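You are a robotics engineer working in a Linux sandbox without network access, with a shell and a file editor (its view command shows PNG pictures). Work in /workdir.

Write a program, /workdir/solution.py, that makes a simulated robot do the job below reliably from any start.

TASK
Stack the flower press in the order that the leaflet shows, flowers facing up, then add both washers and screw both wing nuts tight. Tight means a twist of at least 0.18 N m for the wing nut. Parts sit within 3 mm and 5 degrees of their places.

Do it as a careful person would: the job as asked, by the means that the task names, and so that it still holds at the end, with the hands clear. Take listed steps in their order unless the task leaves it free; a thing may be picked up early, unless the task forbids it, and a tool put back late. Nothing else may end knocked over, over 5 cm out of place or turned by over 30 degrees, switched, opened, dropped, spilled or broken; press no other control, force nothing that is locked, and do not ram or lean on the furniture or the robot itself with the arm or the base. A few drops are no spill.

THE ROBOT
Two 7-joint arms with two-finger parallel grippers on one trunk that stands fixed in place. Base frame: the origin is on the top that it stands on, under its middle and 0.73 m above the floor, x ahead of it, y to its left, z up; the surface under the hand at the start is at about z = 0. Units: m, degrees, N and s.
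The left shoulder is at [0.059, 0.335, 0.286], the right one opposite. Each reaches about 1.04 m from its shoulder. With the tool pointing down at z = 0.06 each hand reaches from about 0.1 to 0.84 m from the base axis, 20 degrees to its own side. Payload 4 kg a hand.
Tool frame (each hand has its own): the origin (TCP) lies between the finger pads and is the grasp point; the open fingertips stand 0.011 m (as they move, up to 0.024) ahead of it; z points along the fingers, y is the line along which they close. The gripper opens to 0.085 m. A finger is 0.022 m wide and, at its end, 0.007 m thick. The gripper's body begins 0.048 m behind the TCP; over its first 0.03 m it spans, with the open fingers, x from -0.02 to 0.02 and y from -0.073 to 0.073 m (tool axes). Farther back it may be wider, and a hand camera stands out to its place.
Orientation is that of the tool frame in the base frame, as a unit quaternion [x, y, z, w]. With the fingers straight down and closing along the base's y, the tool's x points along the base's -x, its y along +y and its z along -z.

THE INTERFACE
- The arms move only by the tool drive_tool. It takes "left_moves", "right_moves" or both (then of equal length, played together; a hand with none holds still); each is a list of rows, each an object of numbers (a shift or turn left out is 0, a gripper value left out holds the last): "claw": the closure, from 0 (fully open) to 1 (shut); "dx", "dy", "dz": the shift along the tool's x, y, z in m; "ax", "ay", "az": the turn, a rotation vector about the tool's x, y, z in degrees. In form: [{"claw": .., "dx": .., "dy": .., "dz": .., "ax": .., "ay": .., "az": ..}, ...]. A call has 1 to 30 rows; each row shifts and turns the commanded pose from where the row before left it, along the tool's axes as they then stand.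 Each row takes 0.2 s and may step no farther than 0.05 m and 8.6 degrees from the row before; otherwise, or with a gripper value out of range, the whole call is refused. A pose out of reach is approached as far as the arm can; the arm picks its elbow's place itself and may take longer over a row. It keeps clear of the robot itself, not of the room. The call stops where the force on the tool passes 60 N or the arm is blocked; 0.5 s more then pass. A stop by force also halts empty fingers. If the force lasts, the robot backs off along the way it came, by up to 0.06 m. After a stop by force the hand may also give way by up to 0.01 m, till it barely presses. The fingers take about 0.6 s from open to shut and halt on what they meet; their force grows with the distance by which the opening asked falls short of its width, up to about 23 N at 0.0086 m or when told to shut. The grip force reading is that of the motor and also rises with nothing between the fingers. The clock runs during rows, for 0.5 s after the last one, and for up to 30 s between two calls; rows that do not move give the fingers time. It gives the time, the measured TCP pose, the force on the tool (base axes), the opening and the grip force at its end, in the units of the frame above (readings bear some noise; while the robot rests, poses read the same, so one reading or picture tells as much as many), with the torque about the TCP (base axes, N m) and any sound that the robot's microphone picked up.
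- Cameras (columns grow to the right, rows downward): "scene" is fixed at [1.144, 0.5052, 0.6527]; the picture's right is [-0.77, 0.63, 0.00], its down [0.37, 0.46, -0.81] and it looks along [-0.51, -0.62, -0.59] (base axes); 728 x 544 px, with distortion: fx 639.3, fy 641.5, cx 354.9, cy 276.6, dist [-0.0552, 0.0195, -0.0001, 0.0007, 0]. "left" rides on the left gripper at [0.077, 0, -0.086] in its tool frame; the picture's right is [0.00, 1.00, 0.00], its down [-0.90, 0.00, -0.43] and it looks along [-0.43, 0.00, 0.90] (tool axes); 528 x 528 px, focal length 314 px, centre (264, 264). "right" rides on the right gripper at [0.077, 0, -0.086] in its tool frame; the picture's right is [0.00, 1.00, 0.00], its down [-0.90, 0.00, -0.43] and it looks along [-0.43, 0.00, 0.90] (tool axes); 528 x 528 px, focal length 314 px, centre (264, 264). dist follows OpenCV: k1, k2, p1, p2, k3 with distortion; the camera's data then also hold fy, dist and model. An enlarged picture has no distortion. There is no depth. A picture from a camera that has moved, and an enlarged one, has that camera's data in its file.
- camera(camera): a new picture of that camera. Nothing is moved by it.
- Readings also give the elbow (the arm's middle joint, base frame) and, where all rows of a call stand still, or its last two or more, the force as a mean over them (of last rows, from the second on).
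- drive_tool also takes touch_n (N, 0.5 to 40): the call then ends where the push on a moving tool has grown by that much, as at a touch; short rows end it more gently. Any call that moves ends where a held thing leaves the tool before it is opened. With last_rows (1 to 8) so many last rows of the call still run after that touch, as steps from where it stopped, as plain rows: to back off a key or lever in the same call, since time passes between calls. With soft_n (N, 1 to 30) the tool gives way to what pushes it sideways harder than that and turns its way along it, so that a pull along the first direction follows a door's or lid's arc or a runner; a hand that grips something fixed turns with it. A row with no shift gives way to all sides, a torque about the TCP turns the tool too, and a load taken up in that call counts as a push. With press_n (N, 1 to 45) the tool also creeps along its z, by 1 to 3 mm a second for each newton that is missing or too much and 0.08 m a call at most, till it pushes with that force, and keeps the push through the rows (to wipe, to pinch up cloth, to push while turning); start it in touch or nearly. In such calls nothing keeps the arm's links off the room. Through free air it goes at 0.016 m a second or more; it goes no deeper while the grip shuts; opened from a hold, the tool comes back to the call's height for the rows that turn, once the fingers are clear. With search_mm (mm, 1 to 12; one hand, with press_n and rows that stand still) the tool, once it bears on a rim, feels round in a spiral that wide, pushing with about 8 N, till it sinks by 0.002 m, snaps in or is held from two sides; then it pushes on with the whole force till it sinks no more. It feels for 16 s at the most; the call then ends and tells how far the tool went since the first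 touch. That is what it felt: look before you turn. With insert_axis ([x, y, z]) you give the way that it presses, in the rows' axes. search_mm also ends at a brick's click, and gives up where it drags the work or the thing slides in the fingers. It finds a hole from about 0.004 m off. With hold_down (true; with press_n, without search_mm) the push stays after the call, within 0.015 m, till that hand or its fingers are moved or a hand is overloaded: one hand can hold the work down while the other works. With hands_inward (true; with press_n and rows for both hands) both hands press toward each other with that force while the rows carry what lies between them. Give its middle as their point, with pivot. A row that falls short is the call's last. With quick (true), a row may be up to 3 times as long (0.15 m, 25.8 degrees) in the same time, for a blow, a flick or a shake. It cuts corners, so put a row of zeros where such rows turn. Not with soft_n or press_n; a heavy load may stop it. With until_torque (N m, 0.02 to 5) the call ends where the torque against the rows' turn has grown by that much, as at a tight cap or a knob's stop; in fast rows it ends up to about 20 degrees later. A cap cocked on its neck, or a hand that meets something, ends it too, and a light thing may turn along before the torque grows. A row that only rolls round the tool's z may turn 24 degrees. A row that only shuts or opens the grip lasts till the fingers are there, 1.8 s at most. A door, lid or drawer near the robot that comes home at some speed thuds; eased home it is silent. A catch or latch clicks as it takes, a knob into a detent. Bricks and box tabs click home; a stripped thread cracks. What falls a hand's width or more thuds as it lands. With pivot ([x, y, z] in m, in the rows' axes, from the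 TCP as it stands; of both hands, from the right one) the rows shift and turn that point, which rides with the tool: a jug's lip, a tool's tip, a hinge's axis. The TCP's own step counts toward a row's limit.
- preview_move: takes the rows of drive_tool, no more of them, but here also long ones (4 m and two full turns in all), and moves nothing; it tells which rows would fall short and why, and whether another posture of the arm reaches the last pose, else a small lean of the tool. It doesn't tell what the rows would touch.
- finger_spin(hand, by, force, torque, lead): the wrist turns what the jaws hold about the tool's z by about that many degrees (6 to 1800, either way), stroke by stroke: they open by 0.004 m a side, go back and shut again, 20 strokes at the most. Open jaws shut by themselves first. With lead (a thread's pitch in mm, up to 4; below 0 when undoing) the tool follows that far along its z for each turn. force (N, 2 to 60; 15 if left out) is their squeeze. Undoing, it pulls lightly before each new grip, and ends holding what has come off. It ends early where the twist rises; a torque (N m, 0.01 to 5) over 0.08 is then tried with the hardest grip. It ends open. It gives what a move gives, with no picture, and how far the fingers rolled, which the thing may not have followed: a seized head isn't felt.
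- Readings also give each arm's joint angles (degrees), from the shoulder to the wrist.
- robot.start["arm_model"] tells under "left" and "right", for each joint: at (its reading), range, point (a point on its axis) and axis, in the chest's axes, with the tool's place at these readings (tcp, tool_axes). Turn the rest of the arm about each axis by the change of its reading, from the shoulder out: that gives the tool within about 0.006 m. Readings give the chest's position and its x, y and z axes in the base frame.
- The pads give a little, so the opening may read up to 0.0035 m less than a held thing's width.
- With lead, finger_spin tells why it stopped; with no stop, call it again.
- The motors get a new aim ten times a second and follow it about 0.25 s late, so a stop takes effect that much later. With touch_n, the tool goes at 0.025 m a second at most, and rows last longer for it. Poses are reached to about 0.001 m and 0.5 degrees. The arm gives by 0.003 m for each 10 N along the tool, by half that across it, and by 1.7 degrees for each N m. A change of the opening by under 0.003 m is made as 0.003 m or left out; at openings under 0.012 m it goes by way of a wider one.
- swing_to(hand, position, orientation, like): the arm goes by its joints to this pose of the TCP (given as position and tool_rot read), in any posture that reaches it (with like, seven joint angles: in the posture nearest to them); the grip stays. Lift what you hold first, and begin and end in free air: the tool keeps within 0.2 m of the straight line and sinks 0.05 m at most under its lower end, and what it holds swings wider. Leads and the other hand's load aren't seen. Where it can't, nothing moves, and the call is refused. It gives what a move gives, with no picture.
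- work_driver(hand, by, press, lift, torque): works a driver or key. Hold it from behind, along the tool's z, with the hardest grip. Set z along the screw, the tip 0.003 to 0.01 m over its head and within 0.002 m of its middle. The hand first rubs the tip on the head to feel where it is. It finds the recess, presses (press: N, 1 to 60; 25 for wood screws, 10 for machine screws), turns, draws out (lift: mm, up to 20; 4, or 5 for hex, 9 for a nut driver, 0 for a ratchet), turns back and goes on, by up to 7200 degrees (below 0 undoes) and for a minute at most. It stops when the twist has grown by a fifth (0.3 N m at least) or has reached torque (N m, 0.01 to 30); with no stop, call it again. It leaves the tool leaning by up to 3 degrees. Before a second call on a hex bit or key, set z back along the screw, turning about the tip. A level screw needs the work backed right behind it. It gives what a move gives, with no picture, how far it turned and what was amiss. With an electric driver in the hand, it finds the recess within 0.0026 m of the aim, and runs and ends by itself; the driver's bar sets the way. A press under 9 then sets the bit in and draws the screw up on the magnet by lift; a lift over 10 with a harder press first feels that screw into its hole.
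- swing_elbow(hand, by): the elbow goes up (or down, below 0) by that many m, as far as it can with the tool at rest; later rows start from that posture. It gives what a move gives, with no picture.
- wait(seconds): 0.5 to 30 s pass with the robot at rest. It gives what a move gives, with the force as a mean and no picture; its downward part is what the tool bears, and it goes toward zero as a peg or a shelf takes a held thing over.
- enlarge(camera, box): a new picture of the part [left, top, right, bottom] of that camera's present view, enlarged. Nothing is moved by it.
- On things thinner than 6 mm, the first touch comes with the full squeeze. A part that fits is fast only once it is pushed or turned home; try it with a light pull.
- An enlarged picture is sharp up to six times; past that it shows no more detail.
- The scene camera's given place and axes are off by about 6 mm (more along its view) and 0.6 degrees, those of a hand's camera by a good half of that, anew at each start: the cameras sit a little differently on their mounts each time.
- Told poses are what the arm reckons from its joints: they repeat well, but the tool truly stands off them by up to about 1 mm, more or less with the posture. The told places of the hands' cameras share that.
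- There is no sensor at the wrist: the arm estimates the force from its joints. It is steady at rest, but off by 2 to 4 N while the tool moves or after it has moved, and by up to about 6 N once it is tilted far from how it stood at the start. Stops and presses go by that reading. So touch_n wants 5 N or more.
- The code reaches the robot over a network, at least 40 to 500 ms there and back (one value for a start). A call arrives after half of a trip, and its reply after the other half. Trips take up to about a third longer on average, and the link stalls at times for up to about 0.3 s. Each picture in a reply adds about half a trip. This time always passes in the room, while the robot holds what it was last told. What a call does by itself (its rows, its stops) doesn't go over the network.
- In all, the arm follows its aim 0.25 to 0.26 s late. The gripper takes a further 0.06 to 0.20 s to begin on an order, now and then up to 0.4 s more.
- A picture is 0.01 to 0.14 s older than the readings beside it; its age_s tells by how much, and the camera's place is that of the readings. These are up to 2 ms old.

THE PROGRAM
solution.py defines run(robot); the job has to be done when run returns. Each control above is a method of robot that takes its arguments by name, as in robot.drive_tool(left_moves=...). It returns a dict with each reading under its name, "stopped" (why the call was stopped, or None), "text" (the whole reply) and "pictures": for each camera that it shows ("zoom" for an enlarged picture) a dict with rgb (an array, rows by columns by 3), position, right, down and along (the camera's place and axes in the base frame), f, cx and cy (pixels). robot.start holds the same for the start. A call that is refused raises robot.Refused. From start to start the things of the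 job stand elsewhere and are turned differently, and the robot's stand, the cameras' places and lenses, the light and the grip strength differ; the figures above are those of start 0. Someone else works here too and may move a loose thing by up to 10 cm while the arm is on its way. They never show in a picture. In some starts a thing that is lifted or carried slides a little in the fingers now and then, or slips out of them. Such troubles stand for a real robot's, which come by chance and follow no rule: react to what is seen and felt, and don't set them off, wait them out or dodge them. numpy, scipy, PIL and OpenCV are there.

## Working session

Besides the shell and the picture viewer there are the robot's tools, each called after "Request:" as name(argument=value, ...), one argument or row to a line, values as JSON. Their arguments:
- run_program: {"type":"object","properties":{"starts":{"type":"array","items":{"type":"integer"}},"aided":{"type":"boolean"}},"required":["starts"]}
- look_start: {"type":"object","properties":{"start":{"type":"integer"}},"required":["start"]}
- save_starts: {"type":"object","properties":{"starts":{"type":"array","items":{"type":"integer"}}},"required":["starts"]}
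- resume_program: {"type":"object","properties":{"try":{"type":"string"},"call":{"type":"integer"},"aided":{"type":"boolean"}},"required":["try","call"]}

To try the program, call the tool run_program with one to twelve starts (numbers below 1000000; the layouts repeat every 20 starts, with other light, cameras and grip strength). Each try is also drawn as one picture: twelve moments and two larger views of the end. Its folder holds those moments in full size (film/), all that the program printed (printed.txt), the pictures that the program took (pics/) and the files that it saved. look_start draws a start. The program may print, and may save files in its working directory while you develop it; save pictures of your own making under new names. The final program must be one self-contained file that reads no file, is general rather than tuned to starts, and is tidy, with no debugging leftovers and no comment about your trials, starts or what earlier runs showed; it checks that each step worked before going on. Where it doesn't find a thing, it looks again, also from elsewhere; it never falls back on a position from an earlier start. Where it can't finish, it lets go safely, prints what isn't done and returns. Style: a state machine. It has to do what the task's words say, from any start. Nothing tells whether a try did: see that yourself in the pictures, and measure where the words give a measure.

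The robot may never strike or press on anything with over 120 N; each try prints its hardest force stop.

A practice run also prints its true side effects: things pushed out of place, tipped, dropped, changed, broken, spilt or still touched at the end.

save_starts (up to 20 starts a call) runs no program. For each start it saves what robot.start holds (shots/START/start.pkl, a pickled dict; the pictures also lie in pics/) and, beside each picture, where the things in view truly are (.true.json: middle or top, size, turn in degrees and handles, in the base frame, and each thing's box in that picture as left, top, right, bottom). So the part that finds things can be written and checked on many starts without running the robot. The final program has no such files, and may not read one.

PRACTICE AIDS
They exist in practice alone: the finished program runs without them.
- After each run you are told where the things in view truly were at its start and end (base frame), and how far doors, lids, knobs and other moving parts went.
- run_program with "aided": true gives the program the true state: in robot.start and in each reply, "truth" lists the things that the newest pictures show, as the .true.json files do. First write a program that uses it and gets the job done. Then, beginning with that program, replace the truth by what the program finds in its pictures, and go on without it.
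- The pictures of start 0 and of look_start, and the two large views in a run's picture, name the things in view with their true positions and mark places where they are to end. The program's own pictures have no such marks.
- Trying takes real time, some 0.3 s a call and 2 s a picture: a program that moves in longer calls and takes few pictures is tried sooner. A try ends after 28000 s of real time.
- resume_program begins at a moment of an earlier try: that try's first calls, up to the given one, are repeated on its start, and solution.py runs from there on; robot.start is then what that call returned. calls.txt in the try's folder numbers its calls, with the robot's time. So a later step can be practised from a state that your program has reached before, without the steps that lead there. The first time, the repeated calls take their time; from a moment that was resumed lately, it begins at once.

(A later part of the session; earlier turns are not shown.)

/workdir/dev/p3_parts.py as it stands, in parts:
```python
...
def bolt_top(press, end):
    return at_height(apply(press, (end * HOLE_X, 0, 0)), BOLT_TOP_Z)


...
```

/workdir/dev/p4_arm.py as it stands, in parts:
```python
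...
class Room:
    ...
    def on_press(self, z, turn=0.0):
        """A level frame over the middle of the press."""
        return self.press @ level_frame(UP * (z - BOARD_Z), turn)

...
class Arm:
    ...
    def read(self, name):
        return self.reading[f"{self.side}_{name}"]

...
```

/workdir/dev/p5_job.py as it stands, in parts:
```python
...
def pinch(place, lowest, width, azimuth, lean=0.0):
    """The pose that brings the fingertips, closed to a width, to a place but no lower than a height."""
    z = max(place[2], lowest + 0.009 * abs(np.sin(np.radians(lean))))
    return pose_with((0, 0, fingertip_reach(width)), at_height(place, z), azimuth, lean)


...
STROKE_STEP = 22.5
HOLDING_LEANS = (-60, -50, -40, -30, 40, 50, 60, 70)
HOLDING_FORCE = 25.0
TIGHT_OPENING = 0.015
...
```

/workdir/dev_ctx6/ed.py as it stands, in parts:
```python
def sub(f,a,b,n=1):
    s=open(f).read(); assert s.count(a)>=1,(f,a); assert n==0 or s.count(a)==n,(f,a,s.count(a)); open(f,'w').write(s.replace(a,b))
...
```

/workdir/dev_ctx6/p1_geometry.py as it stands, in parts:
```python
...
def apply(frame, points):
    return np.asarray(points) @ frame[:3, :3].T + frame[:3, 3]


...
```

```bash
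cd /workdir && sed -n 451,910p dev/p5*.py
```

```text
                plans += self.carrying_plans(plate, [(goal, cost + 1.0) for goal, cost in self.rail_goals(plate.kind)], self.put_down)
        plan = self.choose(plans)
        plate = self.approach(plan, 0.015)
        if plate is None or self.cover_of(plate) or abs(wrap(plate.yaw - plan.part.yaw, 180)) > 15:
            return self.next_step
        arm, floor, room_at = self.arm, self.room.floor_under(plate.centre), self.ground_around(plate)
        azimuth, lean = plan.poses[1][3] + wrap(plate.yaw - plan.poses[1][3], 180), plan.poses[1][4]
        grips = [plate_grip(plate, floor, azimuth, lean, offset) for offset in (0.0, 0.012, -0.012, 0.024, -0.024)]
        clear = [grip for grip in grips if room_at(finger_prints(grip, PLATE_OPENING, PLATE_SIZE[1])).min() > 0.001]
        grip = clear[0] if clear else plate_grip(plate, floor, azimuth, lean, overhang=0.0)
        note('grip', grip, len(clear), gap(grip, grips[0]))
        arm.move(moved(grip, 0.022 * UP))
        if not arm.move(grip, touch_n=6):
            arm.move(moved(arm.pose, 0.0035 * UP))
        if abs(plate.centre[2] - THICKNESS[plate.kind] - RAIL_Z) < 0.002 and tilt_of(plate.frame) < 2.5:
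            self.vacated.append(level_frame(at_height(plate.centre, RAIL_Z), plate.yaw))
        self.pick_up(plate, PLATE_SIZE[1] - 0.004, PLATE_SIZE[1] + 0.002)
        return plan.then

    def thread_plate(self):
        """Measure the bolts and the plate in the hand from one place, then lower the plate over the bolts."""
        arm, load, room = self.arm, self.arm.load, self.room
        thickness, spread = THICKNESS[self.wanted], (0.006, 0.002, 0.004, 0.03, 0.1, 0.03)
        plans = []
        for goal, cost in self.stack_goals(self.wanted):
            laid = pose_for(load.frame, goal)
            plans += [Plan(arm, [viewpoint, moved(laid, 0.005 * UP), raised(laid, CARRY_Z)], PLATE_OPENING, cost)
                      for viewpoint in press_viewpoints(room.press[:3, 3], *laid[3:])]
        view = self.go(self.choose(plans)).arm.look()
        self.sight_bolts(view)
        frame = find_held_plate(view, view.tool @ load.frame, spread)
        holes = [hole for hole in apply(frame, [(HOLE_X, 0, 0), (-HOLE_X, 0, 0)]) if view.sees(hole)[0]]
        frame, support = fit_plate(view, frame, spread, [arm.look_closely(hole, 0.012) for hole in holes])
        note('in hand', slip_text(view.tool @ load.frame, frame), support)
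        if support < 0.7:
            raise Setback(f"the {self.wanted} cannot be made out in the hand")
        load.frame = invert(view.tool) @ frame
        turn = 0.0 if frame[:3, 0] @ room.press[:3, 0] > 0 else 180.0
        above = pose_for(load.frame, room.on_press(BOLT_TOP_Z + thickness + 0.002, turn))
        aim = arm.close_in(above)
        free = arm.move(moved(aim, -0.007 * UP), touch_n=6)
        view = arm.look()
        frame, support = fit_plate(view, view.tool @ load.frame, spread)
        note('entered', slip_text(view.tool @ load.frame, frame), support)
        load.frame = invert(view.tool) @ frame
        if not free or apply(frame, [(HOLE_X, 0, -thickness), (-HOLE_X, 0, -thickness)])[:, 2].max() > BOLT_TOP_Z - 0.0018:
            raise Setback(f"the {self.wanted} did not go over the bolts")
        tips = lowest_fingertip(above, PLATE_SIZE[1])
        arm.move(moved(above, (room.stack_top + 0.001 - min(tips, BOLT_TOP_Z + 0.001)) * UP), touch_n=6)
        rep(arm, 'down')
        arm.release(PLATE_OPENING, CARRY_Z + 0.012)
        return self.check_stack

    def check_stack(self):
        """Tell from the top of the stack whether the next plate is on it."""
        view, room = self.arm.look(), self.room
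        for kind, z in ((self.wanted, room.stack_top + THICKNESS[self.wanted]), (self.stacked[-1], room.stack_top)):
            frame, support = fit_plate(view, room.on_press(z), (0.003, 0.003, 0.005, 0.03, 0.05, 0.03))
            seen, turn = name_plate(view, frame, board_colour_in(view, room.board))
            note('top', kind, seen, turn, slip_text(room.on_press(z), frame), support)
            if seen != kind or support < 0.6 or tilt_of(frame) > 2.5 or np.linalg.norm((frame - room.on_press(z))[:3, 3]) > 0.004:
                continue
            if kind != self.wanted:
                return self.search
            if kind in FLOWERS and not set(self.stacked) & set(FLOWERS):
                room.press = room.on_press(BOARD_Z, turn)
            return self.step_done()
        self.setbacks += 1
        return self.locate_press

    # -- states: the washers

    def washer_plans(self, washer, arms):
        floor, room_at = self.room.floor_under(washer.centre), self.ground_around(washer)
        for arm, lean in itertools.product(arms, (0, 10, -10, 20, 30)):
            at_bolt = self.best([Plan(arm, bolt_poses(self.bolt, 0.019 * UP, azimuth, lean), WASHER_OPENING)
                                 for azimuth in range(0, 360, 45)], 0.05)[0]
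            for azimuth in range(0, 360, 10) if at_bolt and arm.mount is not None else ():
                grip = pinch(washer.centre - 0.005 * UP, floor - 0.0005, 2 * WASHER_RADIUS, azimuth, lean)
                room = room_at(finger_prints(grip, WASHER_OPENING, 2 * WASHER_RADIUS))
                cost = abs(lean) / 60 + 2.0 * (room < 0.001).any() + np.maximum(1 - room / 0.008, 0).mean() * 4
                yield Plan(arm, [over(grip), grip], WASHER_OPENING, cost - washer.score, washer)

    def take_washer(self):
        washer = self.approach(self.choose([plan for part in self.in_stock() for plan in self.washer_plans(part, self.arms)]), 0.015)
        if washer is None:
            return self.next_step
        arm = self.arm
        zoom = arm.look_closely(washer.centre, 0.02)
        place, score = seek(zoom, WASHER_OUTLINE, washer.centre, 0.006, 0.00015)
        washer.frame, support = fit_washer(zoom, level_frame(place, 0.0), (0.004, 0.004, 0.008, 0.03, 0.03))
        for support_z in (RAIL_Z, self.room.floor_under(washer.centre)):
            washer.frame = zoom.settle(washer.frame, support_z + WASHER_THICKNESS, 0.003)
        note('washer', place, score, washer.centre, tilt_of(washer.frame), support)
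        if support < 0.6:
            return self.dismiss(washer)
        grip = self.go(self.choose(self.washer_plans(washer, [arm]))).poses[1]
        aim = arm.close_in(moved(grip, 0.008 * UP), (0.012, 0.0))
        if not arm.move(moved(aim, -0.008 * UP), touch_n=6):
            arm.move(moved(arm.pose, 0.001 * UP))
        washer.frame = level_frame(washer.centre, grip[3])
        self.pick_up(washer, 2 * WASHER_RADIUS - 0.0035, 2 * WASHER_RADIUS + 0.0015)
        return self.thread_washer

    def fit_held_washer(self, zoom):
        load = self.arm.load
        place, _ = seek(zoom, WASHER_OUTLINE, apply(zoom.tool, load.frame[:3, 3]), 0.006, 0.00015)
        fits = [fit_washer(zoom, frame, (0.003, 0.001, 0.003, 0.05, 0.15))
                for frame in (zoom.tool @ load.frame, rigid((zoom.tool @ load.frame)[:3, :3], place))]
        return self.update_load(zoom, *max(fits, key=lambda fit: fit[1]))

    def thread_washer(self):
        arm, load = self.arm, self.arm.load
        viewpoint = self.go(self.choose([Plan(arm, bolt_poses(self.bolt, load.frame[:3, 3], azimuth, arm.pose[4]), WASHER_OPENING)
                                         for azimuth in arm.pose[3] + np.arange(0, 360, 15)])).poses[0]
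        zoom = arm.look_closely([self.bolt, apply(arm.frame, load.frame[:3, 3])], 0.014)
        if not self.sight_bolt(zoom):
            raise Setback("the bolt is not in sight")
        self.fit_held_washer(zoom)
        lean = viewpoint[4] + np.clip(lean_to_level(load.frame) - viewpoint[4], -15, 15)
        aim = arm.close_in(pose_with(load.frame[:3, 3], self.bolt + (WASHER_THICKNESS + 0.002) * UP, viewpoint[3], lean),
                           (0.008, 0.004, 0.0))
        depth = np.clip(lowest_fingertip(arm.pose, 2 * WASHER_RADIUS) - self.room.stack_top - 0.0005, 0.006, 0.009)
        arm.move(moved(aim, -depth * UP), touch_n=5)
        rep(arm, 'entered')
        frame = self.fit_held_washer(arm.look_closely(apply(arm.frame, load.frame[:3, 3]), 0.014))
        if gap(frame[:3, 3], self.bolt) > 0.0025 or frame[2, 3] > BOLT_TOP_Z - 0.0005:
            raise Setback("the washer did not go over the bolt")
        arm.release(WASHER_OPENING, CARRY_Z)
        arm.move(viewpoint)
        return self.check_washer

    def check_washer(self):
        zoom = self.arm.look_closely(self.bolt - 0.005 * UP, 0.02)
        if not self.sight_bolt(zoom):
            self.setbacks += 1
            return self.locate_press
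        place, score = seek(zoom, ring_outline(WASHER_RADIUS), at_height(self.bolt, self.seat), 0.004, 0.00015)
        note('washer on the lid', (place - self.bolt)[:2] * 1000, score)
        if score > 0.5 and gap(place, self.bolt) < 0.002:
            return self.step_done()
        self.setbacks += 1
        return self.search

    # -- states: the wing nuts

    def stroke_plans(self, arm, azimuths, sweeps=(180.0,)):
        """Ways to turn the nut on the bolt: the poses are one above it, then those of a stroke."""
        place = at_height(self.bolt, self.seat + 0.0025)
        for azimuth, sweep in itertools.product(azimuths, sweeps) if arm.mount is not None and arm is not self.room.holder else ():
            poses = [pinch(place, 0.0, 2 * HUB_RADIUS, azimuth - turn) for turn in np.arange(0.0, sweep + 1, STROKE_STEP)]
            yield Plan(arm, [raised(poses[0], NUT_VIEW_Z), *poses], NUT_OPENING, (180 - sweep) / 60)

    def go_over_nut(self):
        self.go(self.choose([plan for arm in self.arms for plan in self.stroke_plans(arm, range(0, 360, 20), (180.0, 90.0))]))

    def nut_plans(self, nut):
        """Ways to lift a nut that stands, to stand up one that lies, or to move one to where there is room for that."""
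        floor, room_at, corners = self.room.floor_under(nut.centre), self.ground_around(nut), nut.corners()
        axis, standing = heading(bearing(nut.frame[:3, 2])), tilt_of(nut.frame) < 15
        landing = nut.centre - np.outer((0.008, 0.018, 0.028), axis)
        room_to_stand = floor == BOARD_Z and min(room_at(landing).min(), board_margin(self.room.board, landing).min() - 0.008) > 0.008

        def plan(arm, grip, opening, width, cost, then):
            tight = room_at(finger_prints(grip, opening, width)) < 0.002
            return Plan(arm, [over(grip), grip], opening, cost + 2.5 * tight.any() + 4 * tight.mean() - nut.score, nut, then)

        for arm in self.arms:
            can_screw = self.best(self.stroke_plans(arm, range(0, 360, 20)), 0.0)[0] is not None
            for turn in (0, 180):
                if standing and can_screw:
                    grip = pinch(at_height(nut.centre, floor + 0.003), 0.0, 2 * HUB_RADIUS, nut.yaw + turn)
                    yield plan(arm, grip, HUB_OPENING, 2 * HUB_RADIUS, 0.0, self.lift_nut)
                elif not standing and room_to_stand:
                    place = at_height(apply(nut.frame, WING_TIP * UP) - 0.008 * axis, floor + 0.0012)
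                    grip = pinch(place, 0.0, 2 * WING_RADIUS, bearing(axis) + turn)
                    yield plan(arm, grip, NUT_OPENING, 2 * HUB_RADIUS, 0.0 if can_screw else 0.3, self.stand_nut)
            for turn, lean in itertools.product(range(0, 360, 15), (0, 15, -15)):
                extent = (corners - nut.centre) @ heading(nut.yaw + turn + 90)
                place = at_height(nut.centre + heading(nut.yaw + turn + 90) * (extent.min() + extent.max()) / 2, 0.0)
                grip = pinch(place, floor + 0.001, np.ptp(extent), nut.yaw + turn, lean)
                cost = 1.2 + 0.5 * abs(np.sin(np.radians(2 * turn))) + abs(lean) / 50
                yield plan(arm, grip, np.ptp(extent) + 0.009, np.ptp(extent), cost, self.shift_nut)

    def take_nut(self):
        """Measure a loose nut from close by and bring the open fingers down beside it."""
        nut = self.approach(self.choose([plan for part in self.in_stock() for plan in self.nut_plans(part)]), 0.035)
        if nut is None:
            return self.next_step
        arm, floor = self.arm, self.room.floor_under(nut.centre)
        frame, support = measure_nut(arm.look_closely(nut.centre, 0.03), at_height(nut.centre, floor))
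        note('nut', nut_middle(frame), bearing(frame[:3, 0]), tilt_of(frame), frame[2, 0], support)
        if support < 0.6:
            return self.dismiss(nut)
        nut.frame = frame
        plan = self.choose(self.nut_plans(nut))
        if plan.arm is not arm:
            return self.take_nut
        grip = self.go(plan).poses[1]
        aim = arm.close_in(moved(grip, 0.02 * UP), (0.006, 0.0))
        if not arm.move(moved(aim, -0.02 * UP), touch_n=5):
            if arm.pose[2] > grip[2] + 0.004:
                raise Setback("the fingers met something beside the nut")
            arm.move(moved(arm.pose, 0.001 * UP))
        self.loose.sort(key=lambda part: part is not nut)
        return plan.then

    def stand_nut(self):
        """Fingers that close slowly on the wings of a lying nut wedge it up onto its hub."""
        arm, grip = self.arm, pose_of(self.arm.aim)
        arm.play(arm.rows_open(0.034, 0.030, 0.026, 0.022, 0.018))
        arm.move(moved(grip, 0.005 * UP))
        arm.play(arm.rows_open(0.0))
        rep(arm, 'wedged')
        arm.play(arm.rows_open(0.017))
        arm.release(NUT_OPENING, CARRY_Z)
        return self.take_nut

    def shift_nut(self):
        self.pick_up(self.loose[0], 0.002, 2 * WING_RADIUS + 0.003)
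        return self.put_down

    def lift_nut(self):
        self.pick_up(self.loose[0], *HUB_WIDTHS)
        return self.start_nut

    def start_nut(self):
        """Set the nut on the bolt and turn it half a turn about its own axis under a light push."""
        arm, load = self.arm, self.arm.load
        plans = list(self.stroke_plans(arm, range(0, 360, 10)))
        for plan in plans:
            plan.poses[0] = bolt_poses(self.bolt, load.frame[:3, 3], plan.poses[0][3], 0.0)[0] + (0, 0, 0.006, 0, 0)
        azimuth = self.go(self.choose(plans)).poses[0][3]
        if not self.sight_bolt(arm.look_closely(self.bolt, 0.014)):
            raise Setback("the bolt is not in sight")
        zoom = arm.look_closely(nut_middle(arm.frame @ load.frame), 0.02)
        self.update_load(zoom, *find_held_nut(zoom, load.frame))
        if abs(lean_to_level(load.frame)) > 5 or abs(load.frame[0, 3]) > 0.006:
            return self.put_down
        foot = load.frame[:3, 3]
        aim = arm.close_in(pose_with(foot, self.bolt + 0.002 * UP, azimuth), (0.008, 0.004, 0.0))
        arm.move(moved(aim, -0.01 * UP), touch_n=5)
        place = at_height(apply(tool_frame(aim), foot), apply(arm.frame, foot)[2])
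        note('nut on the bolt', (place - self.bolt) * 1000)
        if place[2] > BOLT_TOP_Z - 0.001:
            raise Setback("the nut did not go onto the bolt")
        arm.play(arm.rows_to(*[pose_with(foot, place - 0.004 * UP, azimuth - turn) for turn in range(0, 181, 30)]))
        rep(arm, 'started')
        arm.load = None
        self.leave_nut(raised(aim, NUT_VIEW_Z))
        return self.screw_nut

    def leave_nut(self, start):
        """Take the push off the nut, open, and turn back to where the stroke began."""
        arm = self.arm
        turned = (start[3] - pose_of(arm.aim)[3] + 45) % 360 - 45
        rows = arm.rows_relax() + arm.rows_open(NUT_OPENING)
        arm.play(rows + arm.rows_to(raised(pose_of(arm.aim), start[2])) + arm.rows_roll(-turned))

    def grip_hub(self, pose):
        self.arm.play(self.arm.rows_to(pose) + self.arm.rows_open(0.0))
        if not HUB_WIDTHS[0] < self.arm.opening < HUB_WIDTHS[1]:
            raise Setback("the fingers missed the nut's hub")

    def sight_nut_on_bolt(self):
        """The frame of the nut on the bolt now worked on, or None."""
        nut = find_nut_on_bolt(self.arm.look_closely(self.bolt, 0.03), self.bolt, self.seat)
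        if nut is not None:
            note('nut on bolt', (nut[:3, 3] - at_height(self.bolt, self.seat)) * 1000, bearing(nut[:3, 0]), tilt_of(nut))
            self.room.press = translated(self.room.press, at_height(nut[:3, 3] - self.bolt, 0.0))
            self.room.post_radius, self.room.post_top = WING_RADIUS, self.seat + NUT_HEIGHT
            self.nutted.add(self.end)
        return nut

    def plan_stroke(self, nut):
        """Go over the nut with the fingers either side of its wings; gives the poses of the stroke from there."""
        wings = bearing(nut[:3, 0])
        return self.go(self.choose(self.stroke_plans(self.arm, (wings, wings + 180), (180.0, 135.0, 90.0, 45.0)))).poses[1:]

    def screw_nut(self):
        """See how high the nut still stands and run it down by a few strokes, till it is near its seat."""
        arm, nut = self.arm, self.sight_nut_on_bolt()
        if nut is None:
            self.nutted.discard(self.end)
            self.setbacks += 1
            return self.search if self.sight_bolt(arm.look_closely(self.bolt, 0.014)) else self.locate_press
        free_strokes = int((nut[2, 3] - self.seat - 0.0007) / (THREAD_PITCH / 2))
        if free_strokes < 1:
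            return self.hold_press
        poses = self.plan_stroke(nut)
        sweep = poses[0][3] - poses[-1][3]
        for _ in range(min(free_strokes, 4) if sweep > 179 else 1):
            self.grip_hub(poses[0])
            arm.play(arm.rows_advance(0.008) + arm.rows_roll(sweep))
            note('stroke', stroke_text(arm))
            self.leave_nut(poses[0])
        arm.move(raised(poses[0], NUT_VIEW_Z))
        return self.screw_nut

    def holding_plans(self):
        """Ways for a slanted hand to press on the far half of the lid that leave the other room for strokes."""
        room = self.room
        place, far_bolt = apply(room.on_press(room.stack_top), (-0.028 * self.end, 0, 0)), bolt_top(room.press, -self.end)
        for holder, turner in itertools.permutations(self.arms):
            turns = np.array([plan.poses[1] for plan in self.stroke_plans(turner, range(0, 360, 15), [0.0])])
            if not len(turns):
                continue
            ease, bodies = turner.ease(turns, NUT_OPENING), turner.body(turns, NUT_OPENING)
            poses = np.array([pinch(place, room.stack_top, 0.0, *angles) for angles in itertools.product(range(0, 360, 15), HOLDING_LEANS)])
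            for pose in poses[holder.ease(poses, 0.0) > -0.3]:
                finger = apply(tool_frame(pose), np.outer(np.linspace(-0.02, 0.024, 12), UP)) - far_bolt
                to_far_nut = np.maximum(np.hypot(*finger.T[:2]) - WING_RADIUS, finger[:, 2] + BOLT_TOP_Z - room.post_top).min()
                free = np.minimum(ease, elbow_room(bodies, holder.body(pose[None], 0.0)))
                widest = np.min([np.roll(free, k) for k in range(16)], axis=0).max()
                if to_far_nut > 0.015:
                    yield Plan(holder, [raised(pose, CARRY_Z + 0.015), pose], 0.0, 1.0 - min(widest, 1.0) + 3.0 * (widest < 0))

    def hold_press(self):
        """The press would spin before a nut got tight, so one hand holds it down while the other turns."""
        pose = self.go(self.choose(self.holding_plans())).poses[1]
        holder = self.arm
        holder.move(moved(pose, 0.008 * UP))
        tare = np.array(holder.read("ft_force"))
        holder.move(moved(pose, -0.005 * UP), touch_n=6)
        rep(holder, 'touch')
        holder.bear_down(HOLDING_FORCE, tare)
        if abs(holder.pose[2] - pose[2]) > 0.005 or holder.read("ft_force")[2] - tare[2] < HOLDING_FORCE - 8:
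            self.press_in_doubt = True
            raise Setback("the fingers did not come down on the lid")
        self.room.holder = holder
        self.go_over_nut()
        return self.tighten_nut

    def let_go_of_press(self):
        if self.room.holder is not None:
            self.arm.park()
            self.arm, self.room.holder = self.room.holder, None
            self.arm.release(0.0, CARRY_Z + 0.015)

    def tighten_nut(self):
        """Give the nut one stroke in small steps.

        A tight nut stands still and its wings prise the fingers apart. That takes 0.4 N m or more,
        well over the 0.18 N m asked for, and it also limits the twist.
        """
        arm, holder, nut = self.arm, self.room.holder, self.sight_nut_on_bolt()
        if nut is None:
            raise Setback("the nut is not in sight")
        poses, tight = self.plan_stroke(nut), False
        self.grip_hub(poses[0])
        tare = arm.read("torque")[2]
        for _ in poses[1:]:
            arm.play(arm.rows_roll(STROKE_STEP))
            note(stroke_text(arm), 'holder', np.array(arm.reading[f"{holder.side}_position"]) * 1000, arm.reading[f"{holder.side}_ft_force"])
            if arm.reading[f"{holder.side}_ft_force"][2] < holder.read("ft_force")[2] - HOLDING_FORCE / 2:
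                raise Setback("the press is no longer held")
            tight = arm.opening > TIGHT_OPENING or arm.read("torque")[2] - tare > TIGHT_TWIST
            if tight:
                arm.play(arm.rows_roll(-STROKE_STEP / 2))
                break
        self.leave_nut(raised(poses[0], NUT_VIEW_Z))
        return self.check_nut if tight else self.tighten_nut

    def check_nut(self):
        nut = self.sight_nut_on_bolt()
        if nut is None or nut[2, 3] > self.seat + 0.0015:
            raise Setback("the nut is not down on its washer")
        self.let_go_of_press()
        return self.step_done()

    # -- states: setting things right

    def ground_goals(self, nut):
        """Places with room all round for a nut, as (frame, cost)."""
        spots = at_height(nut.centre, BOARD_Z) + box_corners(*2 * [np.arange(-0.16, 0.17, 0.01)], [0.0])
        room = np.minimum(self.ground_around(nut)(spots), board_margin(self.room.board, spots) - 0.01)
        room = np.minimum(room, self.room.to_press(spots) - 0.02)
        seen = np.all([nut.view.sees(spots + 0.025 * heading(angle)) for angle in (0, 90, 180, 270)], axis=0)
        costs = 60 * np.maximum(0.042 - room, 0) + 2 * np.linalg.norm(spots - self.room.press[:3, 3], axis=1) + 1.0 * ~seen
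        lifted = translated(nut.frame, -at_height(nut.centre, self.room.floor_under(nut.centre)))
        return [(level_frame(spots[k], turn) @ lifted, costs[k]) for k in np.argsort(costs)[:60:3] for turn in range(0, 360, 45)]

    def put_down(self):
        """Lay down what the hand holds: a plate on free rails, a nut on bare board, a washer where it was."""
        arm, load = self.arm, self.arm.load
        kind, opening = load.part.kind, min(arm.opening + 0.014, FULL_OPENING)
        goals = self.ground_goals(load.part) if kind == "nut" else self.rail_goals(kind) if kind in KIT else []
        plans = []
        for goal, cost in [*goals, (load.part.frame, 8.0)]:
            pose = pose_for(load.frame, goal)
            plans.append(Plan(arm, [raised(pose, max(pose[2] + 0.02, CARRY_Z)), pose], opening, cost, Part(kind, goal)))
        plan = self.go(self.choose(plans))
        arm.move(moved(plan.poses[1], 0.012 * UP))
        arm.move(moved(plan.poses[1], -0.003 * UP), touch_n=5)
        rep(arm, 'put down')
        arm.release(opening, CARRY_Z)
        self.loose.append(plan.part)
        return self.next_step

    def revisit_press(self):
        """Go to where the present step's place on the press can be checked."""
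        along = bearing(self.room.press[:3, 0])
        if self.wanted == "nut":
            self.go_over_nut()
            return self.screw_nut
        if self.wanted == "washer":
            self.go(self.choose([Plan(arm, bolt_poses(self.bolt, 0.02 * UP, azimuth, lean)[:1], FULL_OPENING, abs(lean) / 60)
                                 for arm, azimuth, lean in itertools.product(self.arms, range(0, 360, 30), LEANS) if arm.mount is not None]))
            return self.check_washer
        self.go(self.choose([Plan(arm, press_viewpoints(self.room.press[:3, 3], along + turn, lean, [0.0], [0.09]), FULL_OPENING, abs(lean) / 60)
                             for arm, turn, lean in itertools.product(self.arms, range(0, 360, 45), LEANS) if arm.mount is not None]))
        return self.check_stack

    def recover(self):
        """After a setback: try again with what the hand holds or lay it down; with an empty hand, look afresh."""
        arm = self.arm
        if arm.load is not None:
            arm.rise()
            kind = arm.load.part.kind
            if kind != self.wanted or arm.mount is None or self.setbacks % 3 == 0 or kind == "nut" and arm.opening > HUB_WIDTHS[1]:
                self.press_in_doubt = True
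                return self.put_down
            return {"washer": self.thread_washer, "nut": self.start_nut}.get(kind, self.thread_plate)
        self.mishap = arm.pose[:3]
        arm.release(min(arm.opening + 0.014, FULL_OPENING), CARRY_Z)
        self.press_in_doubt |= self.room.holder is not None
        self.let_go_of_press()
        if self.to_calibrate or self.press_in_doubt or self.done == len(self.steps):
            return self.next_step
        return self.revisit_press

    def finish(self):
        """Leave the hands empty and clear, and say what is not done."""
        tidying = [self.put_down] if self.arm.load else []
        tidying += [lambda: self.arm.release(min(self.arm.opening + 0.014, FULL_OPENING), CARRY_Z), self.let_go_of_press]
        tidying += [arm.park for arm in self.arms]
        for tidy in tidying:
            try:
                tidy()
            except (Setback, self.robot.Refused) as setback:
                print(f"Setback: {setback}.")
        if not self.steps:
            print("Not done: the leaflet could not be read, so nothing is assembled.")
        elif self.done < len(self.steps):
            print("Not done:", ", ".join(f"tighten nut {1 + (end < 0)}" if kind == "nut" else f"add {kind}"
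                                         for kind, end in dict.fromkeys(self.steps[self.done:])))
        else:
            print("The press is stacked and both wing nuts are tight.")


def run(robot):
    job = Job(robot)
    job.run(job.next_step)
```

```bash
cd /workdir && cat dev/dbg.py dev/lib.py /tmp/hold.py emb.sh
```

```text
# dev only
import pickle,time
np.set_printoptions(precision=4,suppress=True,linewidth=200)
def rep(a,tag=''):
    p=a.pose
    print('    ',tag,a.side[0],'p',(p[:3]*1000).round(1),p[3:].round(1),'err',((a.frame-a.aim)[:3,3]*1000).round(1),'F',a.read('ft_force'),'w',a.opening,(a.reading['stopped'] or '')[:90],a.reading.get('sound') or '',flush=True)
def note(*a): print('    ',*[np.round(x,3) if isinstance(x,(float,np.floating,np.ndarray)) else x for x in a],flush=True)
def note_state(job,state):
    if state.__name__!='next_step': print('>',state.__name__,job.steps[job.done] if job.done<len(job.steps) else '','t',getattr(job.robot,'clock',0),'n',getattr(job.robot,'n',0),'cpu %.0f'%time.process_time(),flush=True)
def slip_text(a,b):
    s=invert(a)@b
    return '%s %s'%((s[:3,3]*1000).round(1),np.degrees(cv2.Rodrigues(s[:3,:3])[0].ravel()).round(1))
def stock_text(found): return ' | '.join('%s %.0f,%.0f,%.1f y%.0f t%.0f s%.2f%s'%(p.kind,*(p.centre*1000),p.yaw,tilt_of(p.frame),p.score,' under '+p.under if p.under else '') for p in found)
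def posture_text(a):
    q=np.array(a.read('joint angles')); S=np.arange(-90,91,2.)
    s=S[np.argmin([np.linalg.norm(a.posture(a.pose,x)[1]-a.read('elbow')) for x in S])]
    return 'q %s %s swivel %d %s'%(a.side[0],q.round().astype(int).tolist(),s,slip_text(a.aim,a.frame))
def stroke_text(a):
    T=[(t['centre'],t['yaw']) for t in a.reading.get('truth') or [] if ('nut' in t['name'] and t['centre'][2]>0.04 and gap(t['centre'],a.pose)<0.03) or 'base' in t['name']]
    return '%s az %.0f F %s Tz %.2f w %.1f %s %s'%((a.pose[:3]*1000).round(1),a.pose[3],a.read('ft_force'),a.read('torque')[2],a.opening*1000,T or '',a.reading.get('sound') or '')
_n=[0]; _shown=[]
def show(views,pts,frame,support=None): _shown[:]=[views,pts,frame,support]
def save_shown(name):
    views,pts,frame,support=_shown; ims=[]
    for v in views:
        im=np.clip(v.rgb*(0.6+0.4*v.clear[...,None]),0,255).astype(np.uint8)[:,:,::-1].copy()
        for i,u in enumerate(v.project(apply(frame,pts))):
            s=1 if support is None else support[i]
            if abs(u).max()<5000: cv2.circle(im,(int((u[0]-.5)*16),int((u[1]-.5)*16)),16,(0,255,0) if s==1 else (0,0,255) if s==0 else (255,0,0),-1,cv2.LINE_AA,4)
        ims.append(im)
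    cv2.imwrite(name,np.hstack(ims))
def truth_survey(job,truth):
    job.loose=[]
    for t in truth:
        n=t['name']; c=np.array(t['centre'])
        if 'leaflet' in n: job.room.leaflet=level_frame(at_height(c,0)+0.0965*heading(t['yaw']-90),t['yaw'])
        elif n=='press base': job.room.press=level_frame(at_height(c,BOARD_Z),t['yaw'])
        elif n=='washer': job.loose.append(Part('washer',level_frame(at_height(c,0.0166),0.)))
        elif n=='wing nut': job.loose.append(Part('nut',level_frame(at_height(c,BOARD_Z),t['yaw']-90)@NUT_LYING))
        else:
            k='spacer' if 'spacer' in n else 'lid' if 'lid' in n else n.split()[0]
            job.loose.append(Part(k,level_frame(at_height(c,t['foot_top_z'][0]+THICKNESS[k]),t['yaw'])))
    job.plan_steps(['spacer','fern','spacer','poppy','spacer','marigold','spacer','lavender','spacer','lid'])
def dump(job):
    if not hasattr(job.robot,'n'): return ''
    st={k:v for k,v in job.__dict__.items() if k not in('arms','room','robot','overview','arm','to_calibrate','loose','random')}
    st['loose']=[(p.kind,p.frame,p.score,p.under) for p in job.loose]
    arms=[{k:v for k,v in a.__dict__.items() if k not in('room','robot','lens','load')} for a in job.arms]
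    for a in arms: a['reading']={k:v for k,v in a['reading'].items() if k not in('pictures','text','truth','arm_model')}
    lens=[{k:v for k,v in a.lens.__dict__.items() if k not in('rgb','clear')} for a in job.arms]
    name='job%d.pkl'%job.robot.n
    pickle.dump((st,arms,job.room.__dict__,lens,job.arms.index(job.arm)),open(name,'wb'))
    return name
def restore(robot,name):
    st,arms,room,lens,active=pickle.load(open(name,'rb'))
    job=Job.__new__(Job); job.misses=0; job.__dict__.update(st); job.robot=robot; job.room=Room(); job.room.__dict__.update(room); job.room.holder=None
    job.loose=[Part(*p) for p in st['loose']]; job.arms=[]; job.to_calibrate=[]; job.random=np.random.default_rng(0)
    for d,l in zip(arms,lens):
        a=Arm.__new__(Arm); a.__dict__.update(d); a.robot=robot; a.room=job.room; a.load=None; job.arms.append(a)
        a.lens=View.__new__(View); a.lens.__dict__.update(l)
    job.arm=job.arms[active]
    return job
class Counted:
    def __init__(s,r,n=0): s.r=r; s.n=n; s.start=r.start; s.Refused=r.Refused; s.clock=0
    def __getattr__(s,k):
        f=getattr(s.r,k)
        def g(**kw):
            s.n+=1; s.last=f(**kw); s.clock=s.last.get('clock',s.clock)
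            if s.last.get('sound'): print('     SOUND',s.last['sound'])
            return s.last
        return g
def run(robot):
    job=Job(Counted(robot)); job.run(job.next_step)
import json,sys,glob,pickle,time,os
_d='/workdir/dev'
for _f in sorted(glob.glob(_d+'/p[0-9]*.py')): exec(compile(open(_f).read(),_f,'exec'))
np.set_printoptions(precision=4,suppress=True,linewidth=170)
sys.path.insert(0,_d+'/..')
from mont import mont
def load(f):
    d=json.load(open(f[:-4]+'.json')); d={k:(np.array(v) if isinstance(v,list) else v) for k,v in d.items()}
    d['rgb']=cv2.imread(f)[:,:,::-1].copy(); return d
def bgr(a): return np.clip(a,0,255).astype(np.uint8)[:,:,::-1].copy()
def draw(im,view,pts,col=(0,255,0),r=1):
    for u in view.project(np.asarray(pts)): 
        if abs(u).max()<5000: cv2.circle(im,(int((u[0]-.5)*16),int((u[1]-.5)*16)),r*16,col,-1,cv2.LINE_AA,4)
def things(i):
    th={}
    for c in ['scene','left','right']:
        for x in json.load(open(f'shots/{i}/pics/000_{c}.true.json'))['things']: th[(x['name'],tuple(x.get('centre',[0])))]=x
    return list(th.values())
STARTS=sorted(int(f.split('/')[1]) for f in glob.glob('shots/*/start.pkl'))
exec(open(_d+'/dbg.py').read())
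def layout(i):
    """offline Job for layout i, from the saved truth"""
    i=33 if i==13 else i
    class R: start=pickle.load(open(f'shots/{i}/start.pkl','rb'))
    job=Job(R); T=things(i)
    for k in STARTS:
        if k%20==i%20 and k!=i: T=T+[t for t in things(k) if not any(t['name']==u['name'] and gap(t.get('centre',[9,9]),u.get('centre',[0,0]))<0.01 for u in T)]
    truth_survey(job,[t for t in T if any(w in t['name'] for w in ('press','spacer','blotter','washer','nut')) and 'centre' in t])
    v=View(R.start['pictures']['scene']); job.room.board=find_board(v)
    if job.room.leaflet is None: job.room.leaflet=find_leaflet(v,job.room.board)
    return job
def terms(self,poses,opening=FULL_OPENING):
    import inspect
    poses = np.atleast_2d(poses)
    joints, elbow, wrist = self.posture(poses)
    slack = np.minimum(joints - self.limits[:, 0], self.limits[:, 1] - joints) - JOINT_MARGIN
    spheres = hand_spheres(opening)
    hand = poses[:, None, :3] + np.einsum("nij,kj->nki", tool_axes(poses[:, 3], poses[:, 4]), spheres[:, :3])
    links = np.stack([a + t * (b - a) for a, b in ((self.shoulder, elbow), (elbow, wrist)) for t in np.linspace(0.25, 1, 6)], axis=1)
    for k in range(len(poses)):
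        w=(self.room.to_work(hand[k])-spheres[:,3])[2:]
        print('   ',self.side[0],poses[k].round(3),'q',joints[k].round(),'slack %.0f'%slack[k].min(),'span %.3f'%np.linalg.norm(wrist[k]-self.shoulder),'work %.3f(%d)'%(w.min(),w.argmin()+2),'leaf %.3f'%(self.room.to_leaflet(hand[k])-spheres[:,3]).min(),'links %.3f'%np.minimum(self.room.to_work(links[k]),self.room.to_leaflet(links[k])).min(),'ease %.2f'%self.ease(poses[k],opening)[0])
exec(open('dev/lib.py').read())
def note(*a): pass
for i in range(20):
    job=layout(i); room=job.room; room.stack_top=0.064; room.post_radius,room.post_top=WING_RADIUS,0.0842
    for a in job.arms: a.mount=np.eye(4)
    line=[]
    for job.done in (12,13):
        room.holder=None; t0=time.process_time()
        p,m=job.best(job.holding_plans()); t=time.process_time()-t0
        if p is None: line.append('NONE'); continue
        H=p.arm; S=[a for a in job.arms if a is not H][0]
        def park(arm):
            spot = at_height(arm.shoulder + 0.43 * heading(42 * arm.outward), HIGH_Z)
            return [q for q in (np.array([*spot,az,0.]) for az in range(0,360,40)) if abs(arm.posture(q)[0][6])<=80]
        def ok(arm,a,b):
            try: return len(between([a,*arm.route(a,b)]))
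            except Setback: return -1
        r1=[ok(H,q,p.poses[0]) for q in park(H)]+[ok(H,p.poses[0],park(H)[1])]
        H.reading=dict(H.reading); H.reading[H.side+'_position']=p.poses[1][:3]; H.reading[H.side+'_tool_rot']=Rotation.from_matrix(tool_axes(*p.poses[1][3:])).as_quat(); H.reading[H.side+'_elbow']=H.posture(p.poses[1])[1]
        room.holder=H
        q,m2=job.best([plan for arm in job.arms for plan in job.stroke_plans(arm, range(0, 360, 20), (180.0, 90.0))])
        r2=[ok(S,k,q.poses[0]) for k in park(S)]+[ok(S,q.poses[0],park(S)[1])]
        sw=[]
        for w in range(0,180,20):
            u,m3=job.best(job.stroke_plans(S,(w,w+180),(180.0, 135.0, 90.0, 45.0)))
            sw.append('%d%s'%(len(u.poses)-2,'' if ok(S,q.poses[0],u.poses[0])>0 and S.ease(u.poses,NUT_OPENING).min()>0 else '!') if u else '-')
        line.append('H%s %s e%.2f w%.2f q%s routes %d %d %s %.1fs'%(H.side[0],p.poses[1][3:].astype(int),H.ease(p.poses,0).min(),1-p.cost,H.posture(p.poses[1])[0].astype(int).tolist(),min(r1),min(r2),''.join(sw),t))
    print('%2d'%i,' || '.join(line),flush=True)
#!/bin/bash
# emb.sh pickle -> dev/_emb.py
python - "$1" <<'P'
import sys,base64,zlib
b=base64.b64encode(zlib.compress(open(sys.argv[1],'rb').read())).decode()
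open('/workdir/dev/_emb.py','w').write("import base64,zlib\nopen('emb.pkl','wb').write(zlib.decompress(base64.b64decode('%s')))\n"%b)
print(len(b))
P
```

```bash
cd /workdir && cp -r dev dev_ctx7 && python - <<'E'
exec(open('dev/ed.py').read())
sub(p5,'''        place, far_bolt = apply(room.on_press(room.stack_top), (-0.028 * self.end, 0, 0)), bolt_top(room.press, -self.end)
''','''        places, far_bolt = apply(room.on_press(room.stack_top), HOLDING_SPOTS * self.end), bolt_top(room.press, -self.end)
''')
sub(p5,'''            poses = np.array([pinch(place, room.stack_top, 0.0, *angles) for angles in itertools.product(range(0, 360, 15), HOLDING_LEANS)])
''','''            poses = np.array([pinch(place, room.stack_top, 0.0, azimuth, lean)
                              for place, azimuth, lean in itertools.product(places, range(0, 360, 15), HOLDING_LEANS)])
''')
sub(p5,'''HOLDING_LEANS = (-60, -50, -40, -30, 40, 50, 60, 70)
''','''HOLDING_SPOTS = np.array([(-0.028, 0.0, 0.0), (-0.034, 0.014, 0.0), (-0.034, -0.014, 0.0)])
HOLDING_LEANS = (-60, -55, -50, -45, -40, -30, 40, 50, 60, 70)
''')
E
cat dev/ed.py; python /tmp/hold.py
```

```text
def sub(f,a,b,n=1):
    s=open(f).read(); assert s.count(a)>=1,(f,a); assert n==0 or s.count(a)==n,(f,a,s.count(a)); open(f,'w').write(s.replace(a,b))
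p1,p2,p3,p4,p5=['dev/p1_geometry.py','dev/p2_vision.py','dev/p3_parts.py','dev/p4_arm.py','dev/p5_job.py']
 0 Hl [150 -55] e0.55 w0.60 q[33, 53, -18, 103, 144, 38, 33] routes 23 13 866888888 0.5s || Hl [195 -45] e1.14 w0.76 q[56, 69, -16, 45, 65, 69, 76] routes 20 19 866888888 0.6s
 1 Hr [270 -60] e0.80 w1.00 q[-3, 58, -17, 94, -69, 48, -37] routes 19 14 888888668 0.7s || Hr [195 -50] e1.09 w1.00 q[43, 46, -20, 117, 119, 50, 30] routes 23 17 888888668 0.8s
 2 Hr [315 -60] e0.81 w0.99 q[-12, 66, -16, 70, -23, 91, -35] routes 12 21 888886688 0.7s || Hl [150 -30] e0.77 w0.75 q[52, 41, -22, 103, 74, 33, 80] routes 25 13 466888884 0.7s
 3 Hl [195 -50] e0.62 w0.76 q[56, 68, -16, 52, 72, 68, 68] routes 20 21 866888888 0.6s || Hl [150 -55] e0.85 w0.87 q[32, 52, -19, 107, 147, 40, 30] routes 23 16 866888888 0.6s
 4 Hr [255 -50] e0.30 w0.50 q[-4, 45, -21, 124, -106, 31, -9] routes 17 16 888888668 0.8s || Hr [180 -55] e0.75 w1.00 q[60, 49, -19, 120, 99, 67, 17] routes 22 17 888888668 0.8s
 5 Hl [225 -30] e1.26 w0.76 q[50, 51, -19, 78, 46, 71, 47] routes 18 17 466688888 0.8s || Hl [ 45 -55] e0.85 w0.97 q[8, 72, -15, 46, -31, 91, -54] routes 16 20 886688888 0.8s
 6 Hr [270 -55] e0.58 w1.00 q[-7, 50, -19, 116, -79, 40, -21] routes 17 16 888888668 0.8s || Hr [180 -50] e0.72 w1.00 q[61, 46, -21, 120, 93, 62, 21] routes 22 17 888888668 0.8s
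 7 Hr [105  70] e0.71 w1.00 q[-14, 66, -16, 86, -51, 71, 146] routes 17 18 888888688 0.7s || Hl [210 -40] e1.05 w0.89 q[56, 50, -19, 89, 60, 68, 41] routes 19 17 466688888 0.8s
 8 Hr [270 -50] e0.91 w0.52 q[-4, 51, -19, 99, -59, 40, -46] routes 17 16 888888668 0.7s || Hr [195 -40] e0.71 w1.00 q[37, 40, -23, 120, 109, 40, 40] routes 23 17 888888668 0.7s
 9 Hl [210 -45] e0.70 w1.00 q[47, 47, -20, 103, 72, 65, 33] routes 18 20 886688888 0.8s || Hr [105  70] e1.02 w1.00 q[-3, 68, -15, 77, -58, 69, 140] routes 20 16 888888668 0.7s
10 Hr [180 -60] e0.80 w1.00 q[55, 52, -18, 122, 108, 71, 12] routes 22 19 888888668 0.8s || Hr [255 -55] e0.68 w1.00 q[-11, 49, -19, 119, -95, 37, -12] routes 16 16 888888668 0.7s
11 Hr [270 -60] e0.74 w1.00 q[-13, 54, -18, 110, -71, 48, -23] routes 16 16 888888668 0.8s || Hr [180 -50] e0.71 w1.00 q[53, 45, -21, 124, 101, 61, 18] routes 21 18 888888668 0.8s
12 Hr [270 -60] e0.80 w1.00 q[-3, 54, -18, 109, -80, 45, -22] routes 17 15 888888668 0.8s || Hr [195 -50] e0.77 w1.00 q[53, 45, -21, 123, 114, 56, 23] routes 23 16 888888668 0.9s
13 Hr [270 -55] e0.62 w1.00 q[-17, 50, -19, 116, -67, 43, -23] routes 16 17 888886688 0.8s || Hl [180 -55] e0.83 w1.00 q[64, 49, -19, 119, 96, 67, 17] routes 21 20 886688888 0.8s
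14 Hr [270 -60] e0.72 w1.00 q[-13, 54, -18, 109, -71, 48, -24] routes 18 16 888888668 0.7s || Hr [180 -50] e0.72 w1.00 q[53, 45, -21, 124, 101, 61, 19] routes 22 18 888888668 0.8s
15 Hr [270 -60] e0.80 w1.00 q[0, 56, -17, 99, -78, 45, -30] routes 20 14 888888668 0.8s || Hr [195 -55] e0.84 w1.00 q[53, 50, -19, 116, 117, 59, 24] routes 24 15 888888668 0.8s
16 Hr [270 -60] e0.80 w1.00 q[-3, 52, -18, 122, -93, 44, -5] routes 18 15 888886688 0.9s || Hr [180 -60] e0.77 w1.00 q[74, 53, -18, 115, 90, 74, 14] routes 23 16 888888668 0.8s
17 Hr [180 -60] e0.71 w1.00 q[62, 53, -18, 115, 100, 71, 16] routes 23 19 888888668 0.8s || Hr [240 -50] e0.14 w0.54 q[4, 43, -21, 136, -151, 39, 16] routes 17 16 888888668 0.8s
18 Hr [165 -60] e0.76 w1.00 q[53, 52, -18, 123, 96, 73, 8] routes 20 17 888888668 0.8s || Hl [105 -60] e1.06 w1.00 q[0, 53, -18, 115, -108, 41, -7] routes 16 17 886688888 0.8s
19 Hr [270 -55] e0.72 w1.00 q[-12, 48, -20, 123, -79, 40, -14] routes 16 16 888886688 0.8s || Hr [180 -40] e0.65 w1.00 q[56, 38, -24, 125, 88, 53, 26] routes 21 18 888888668 0.9s
```

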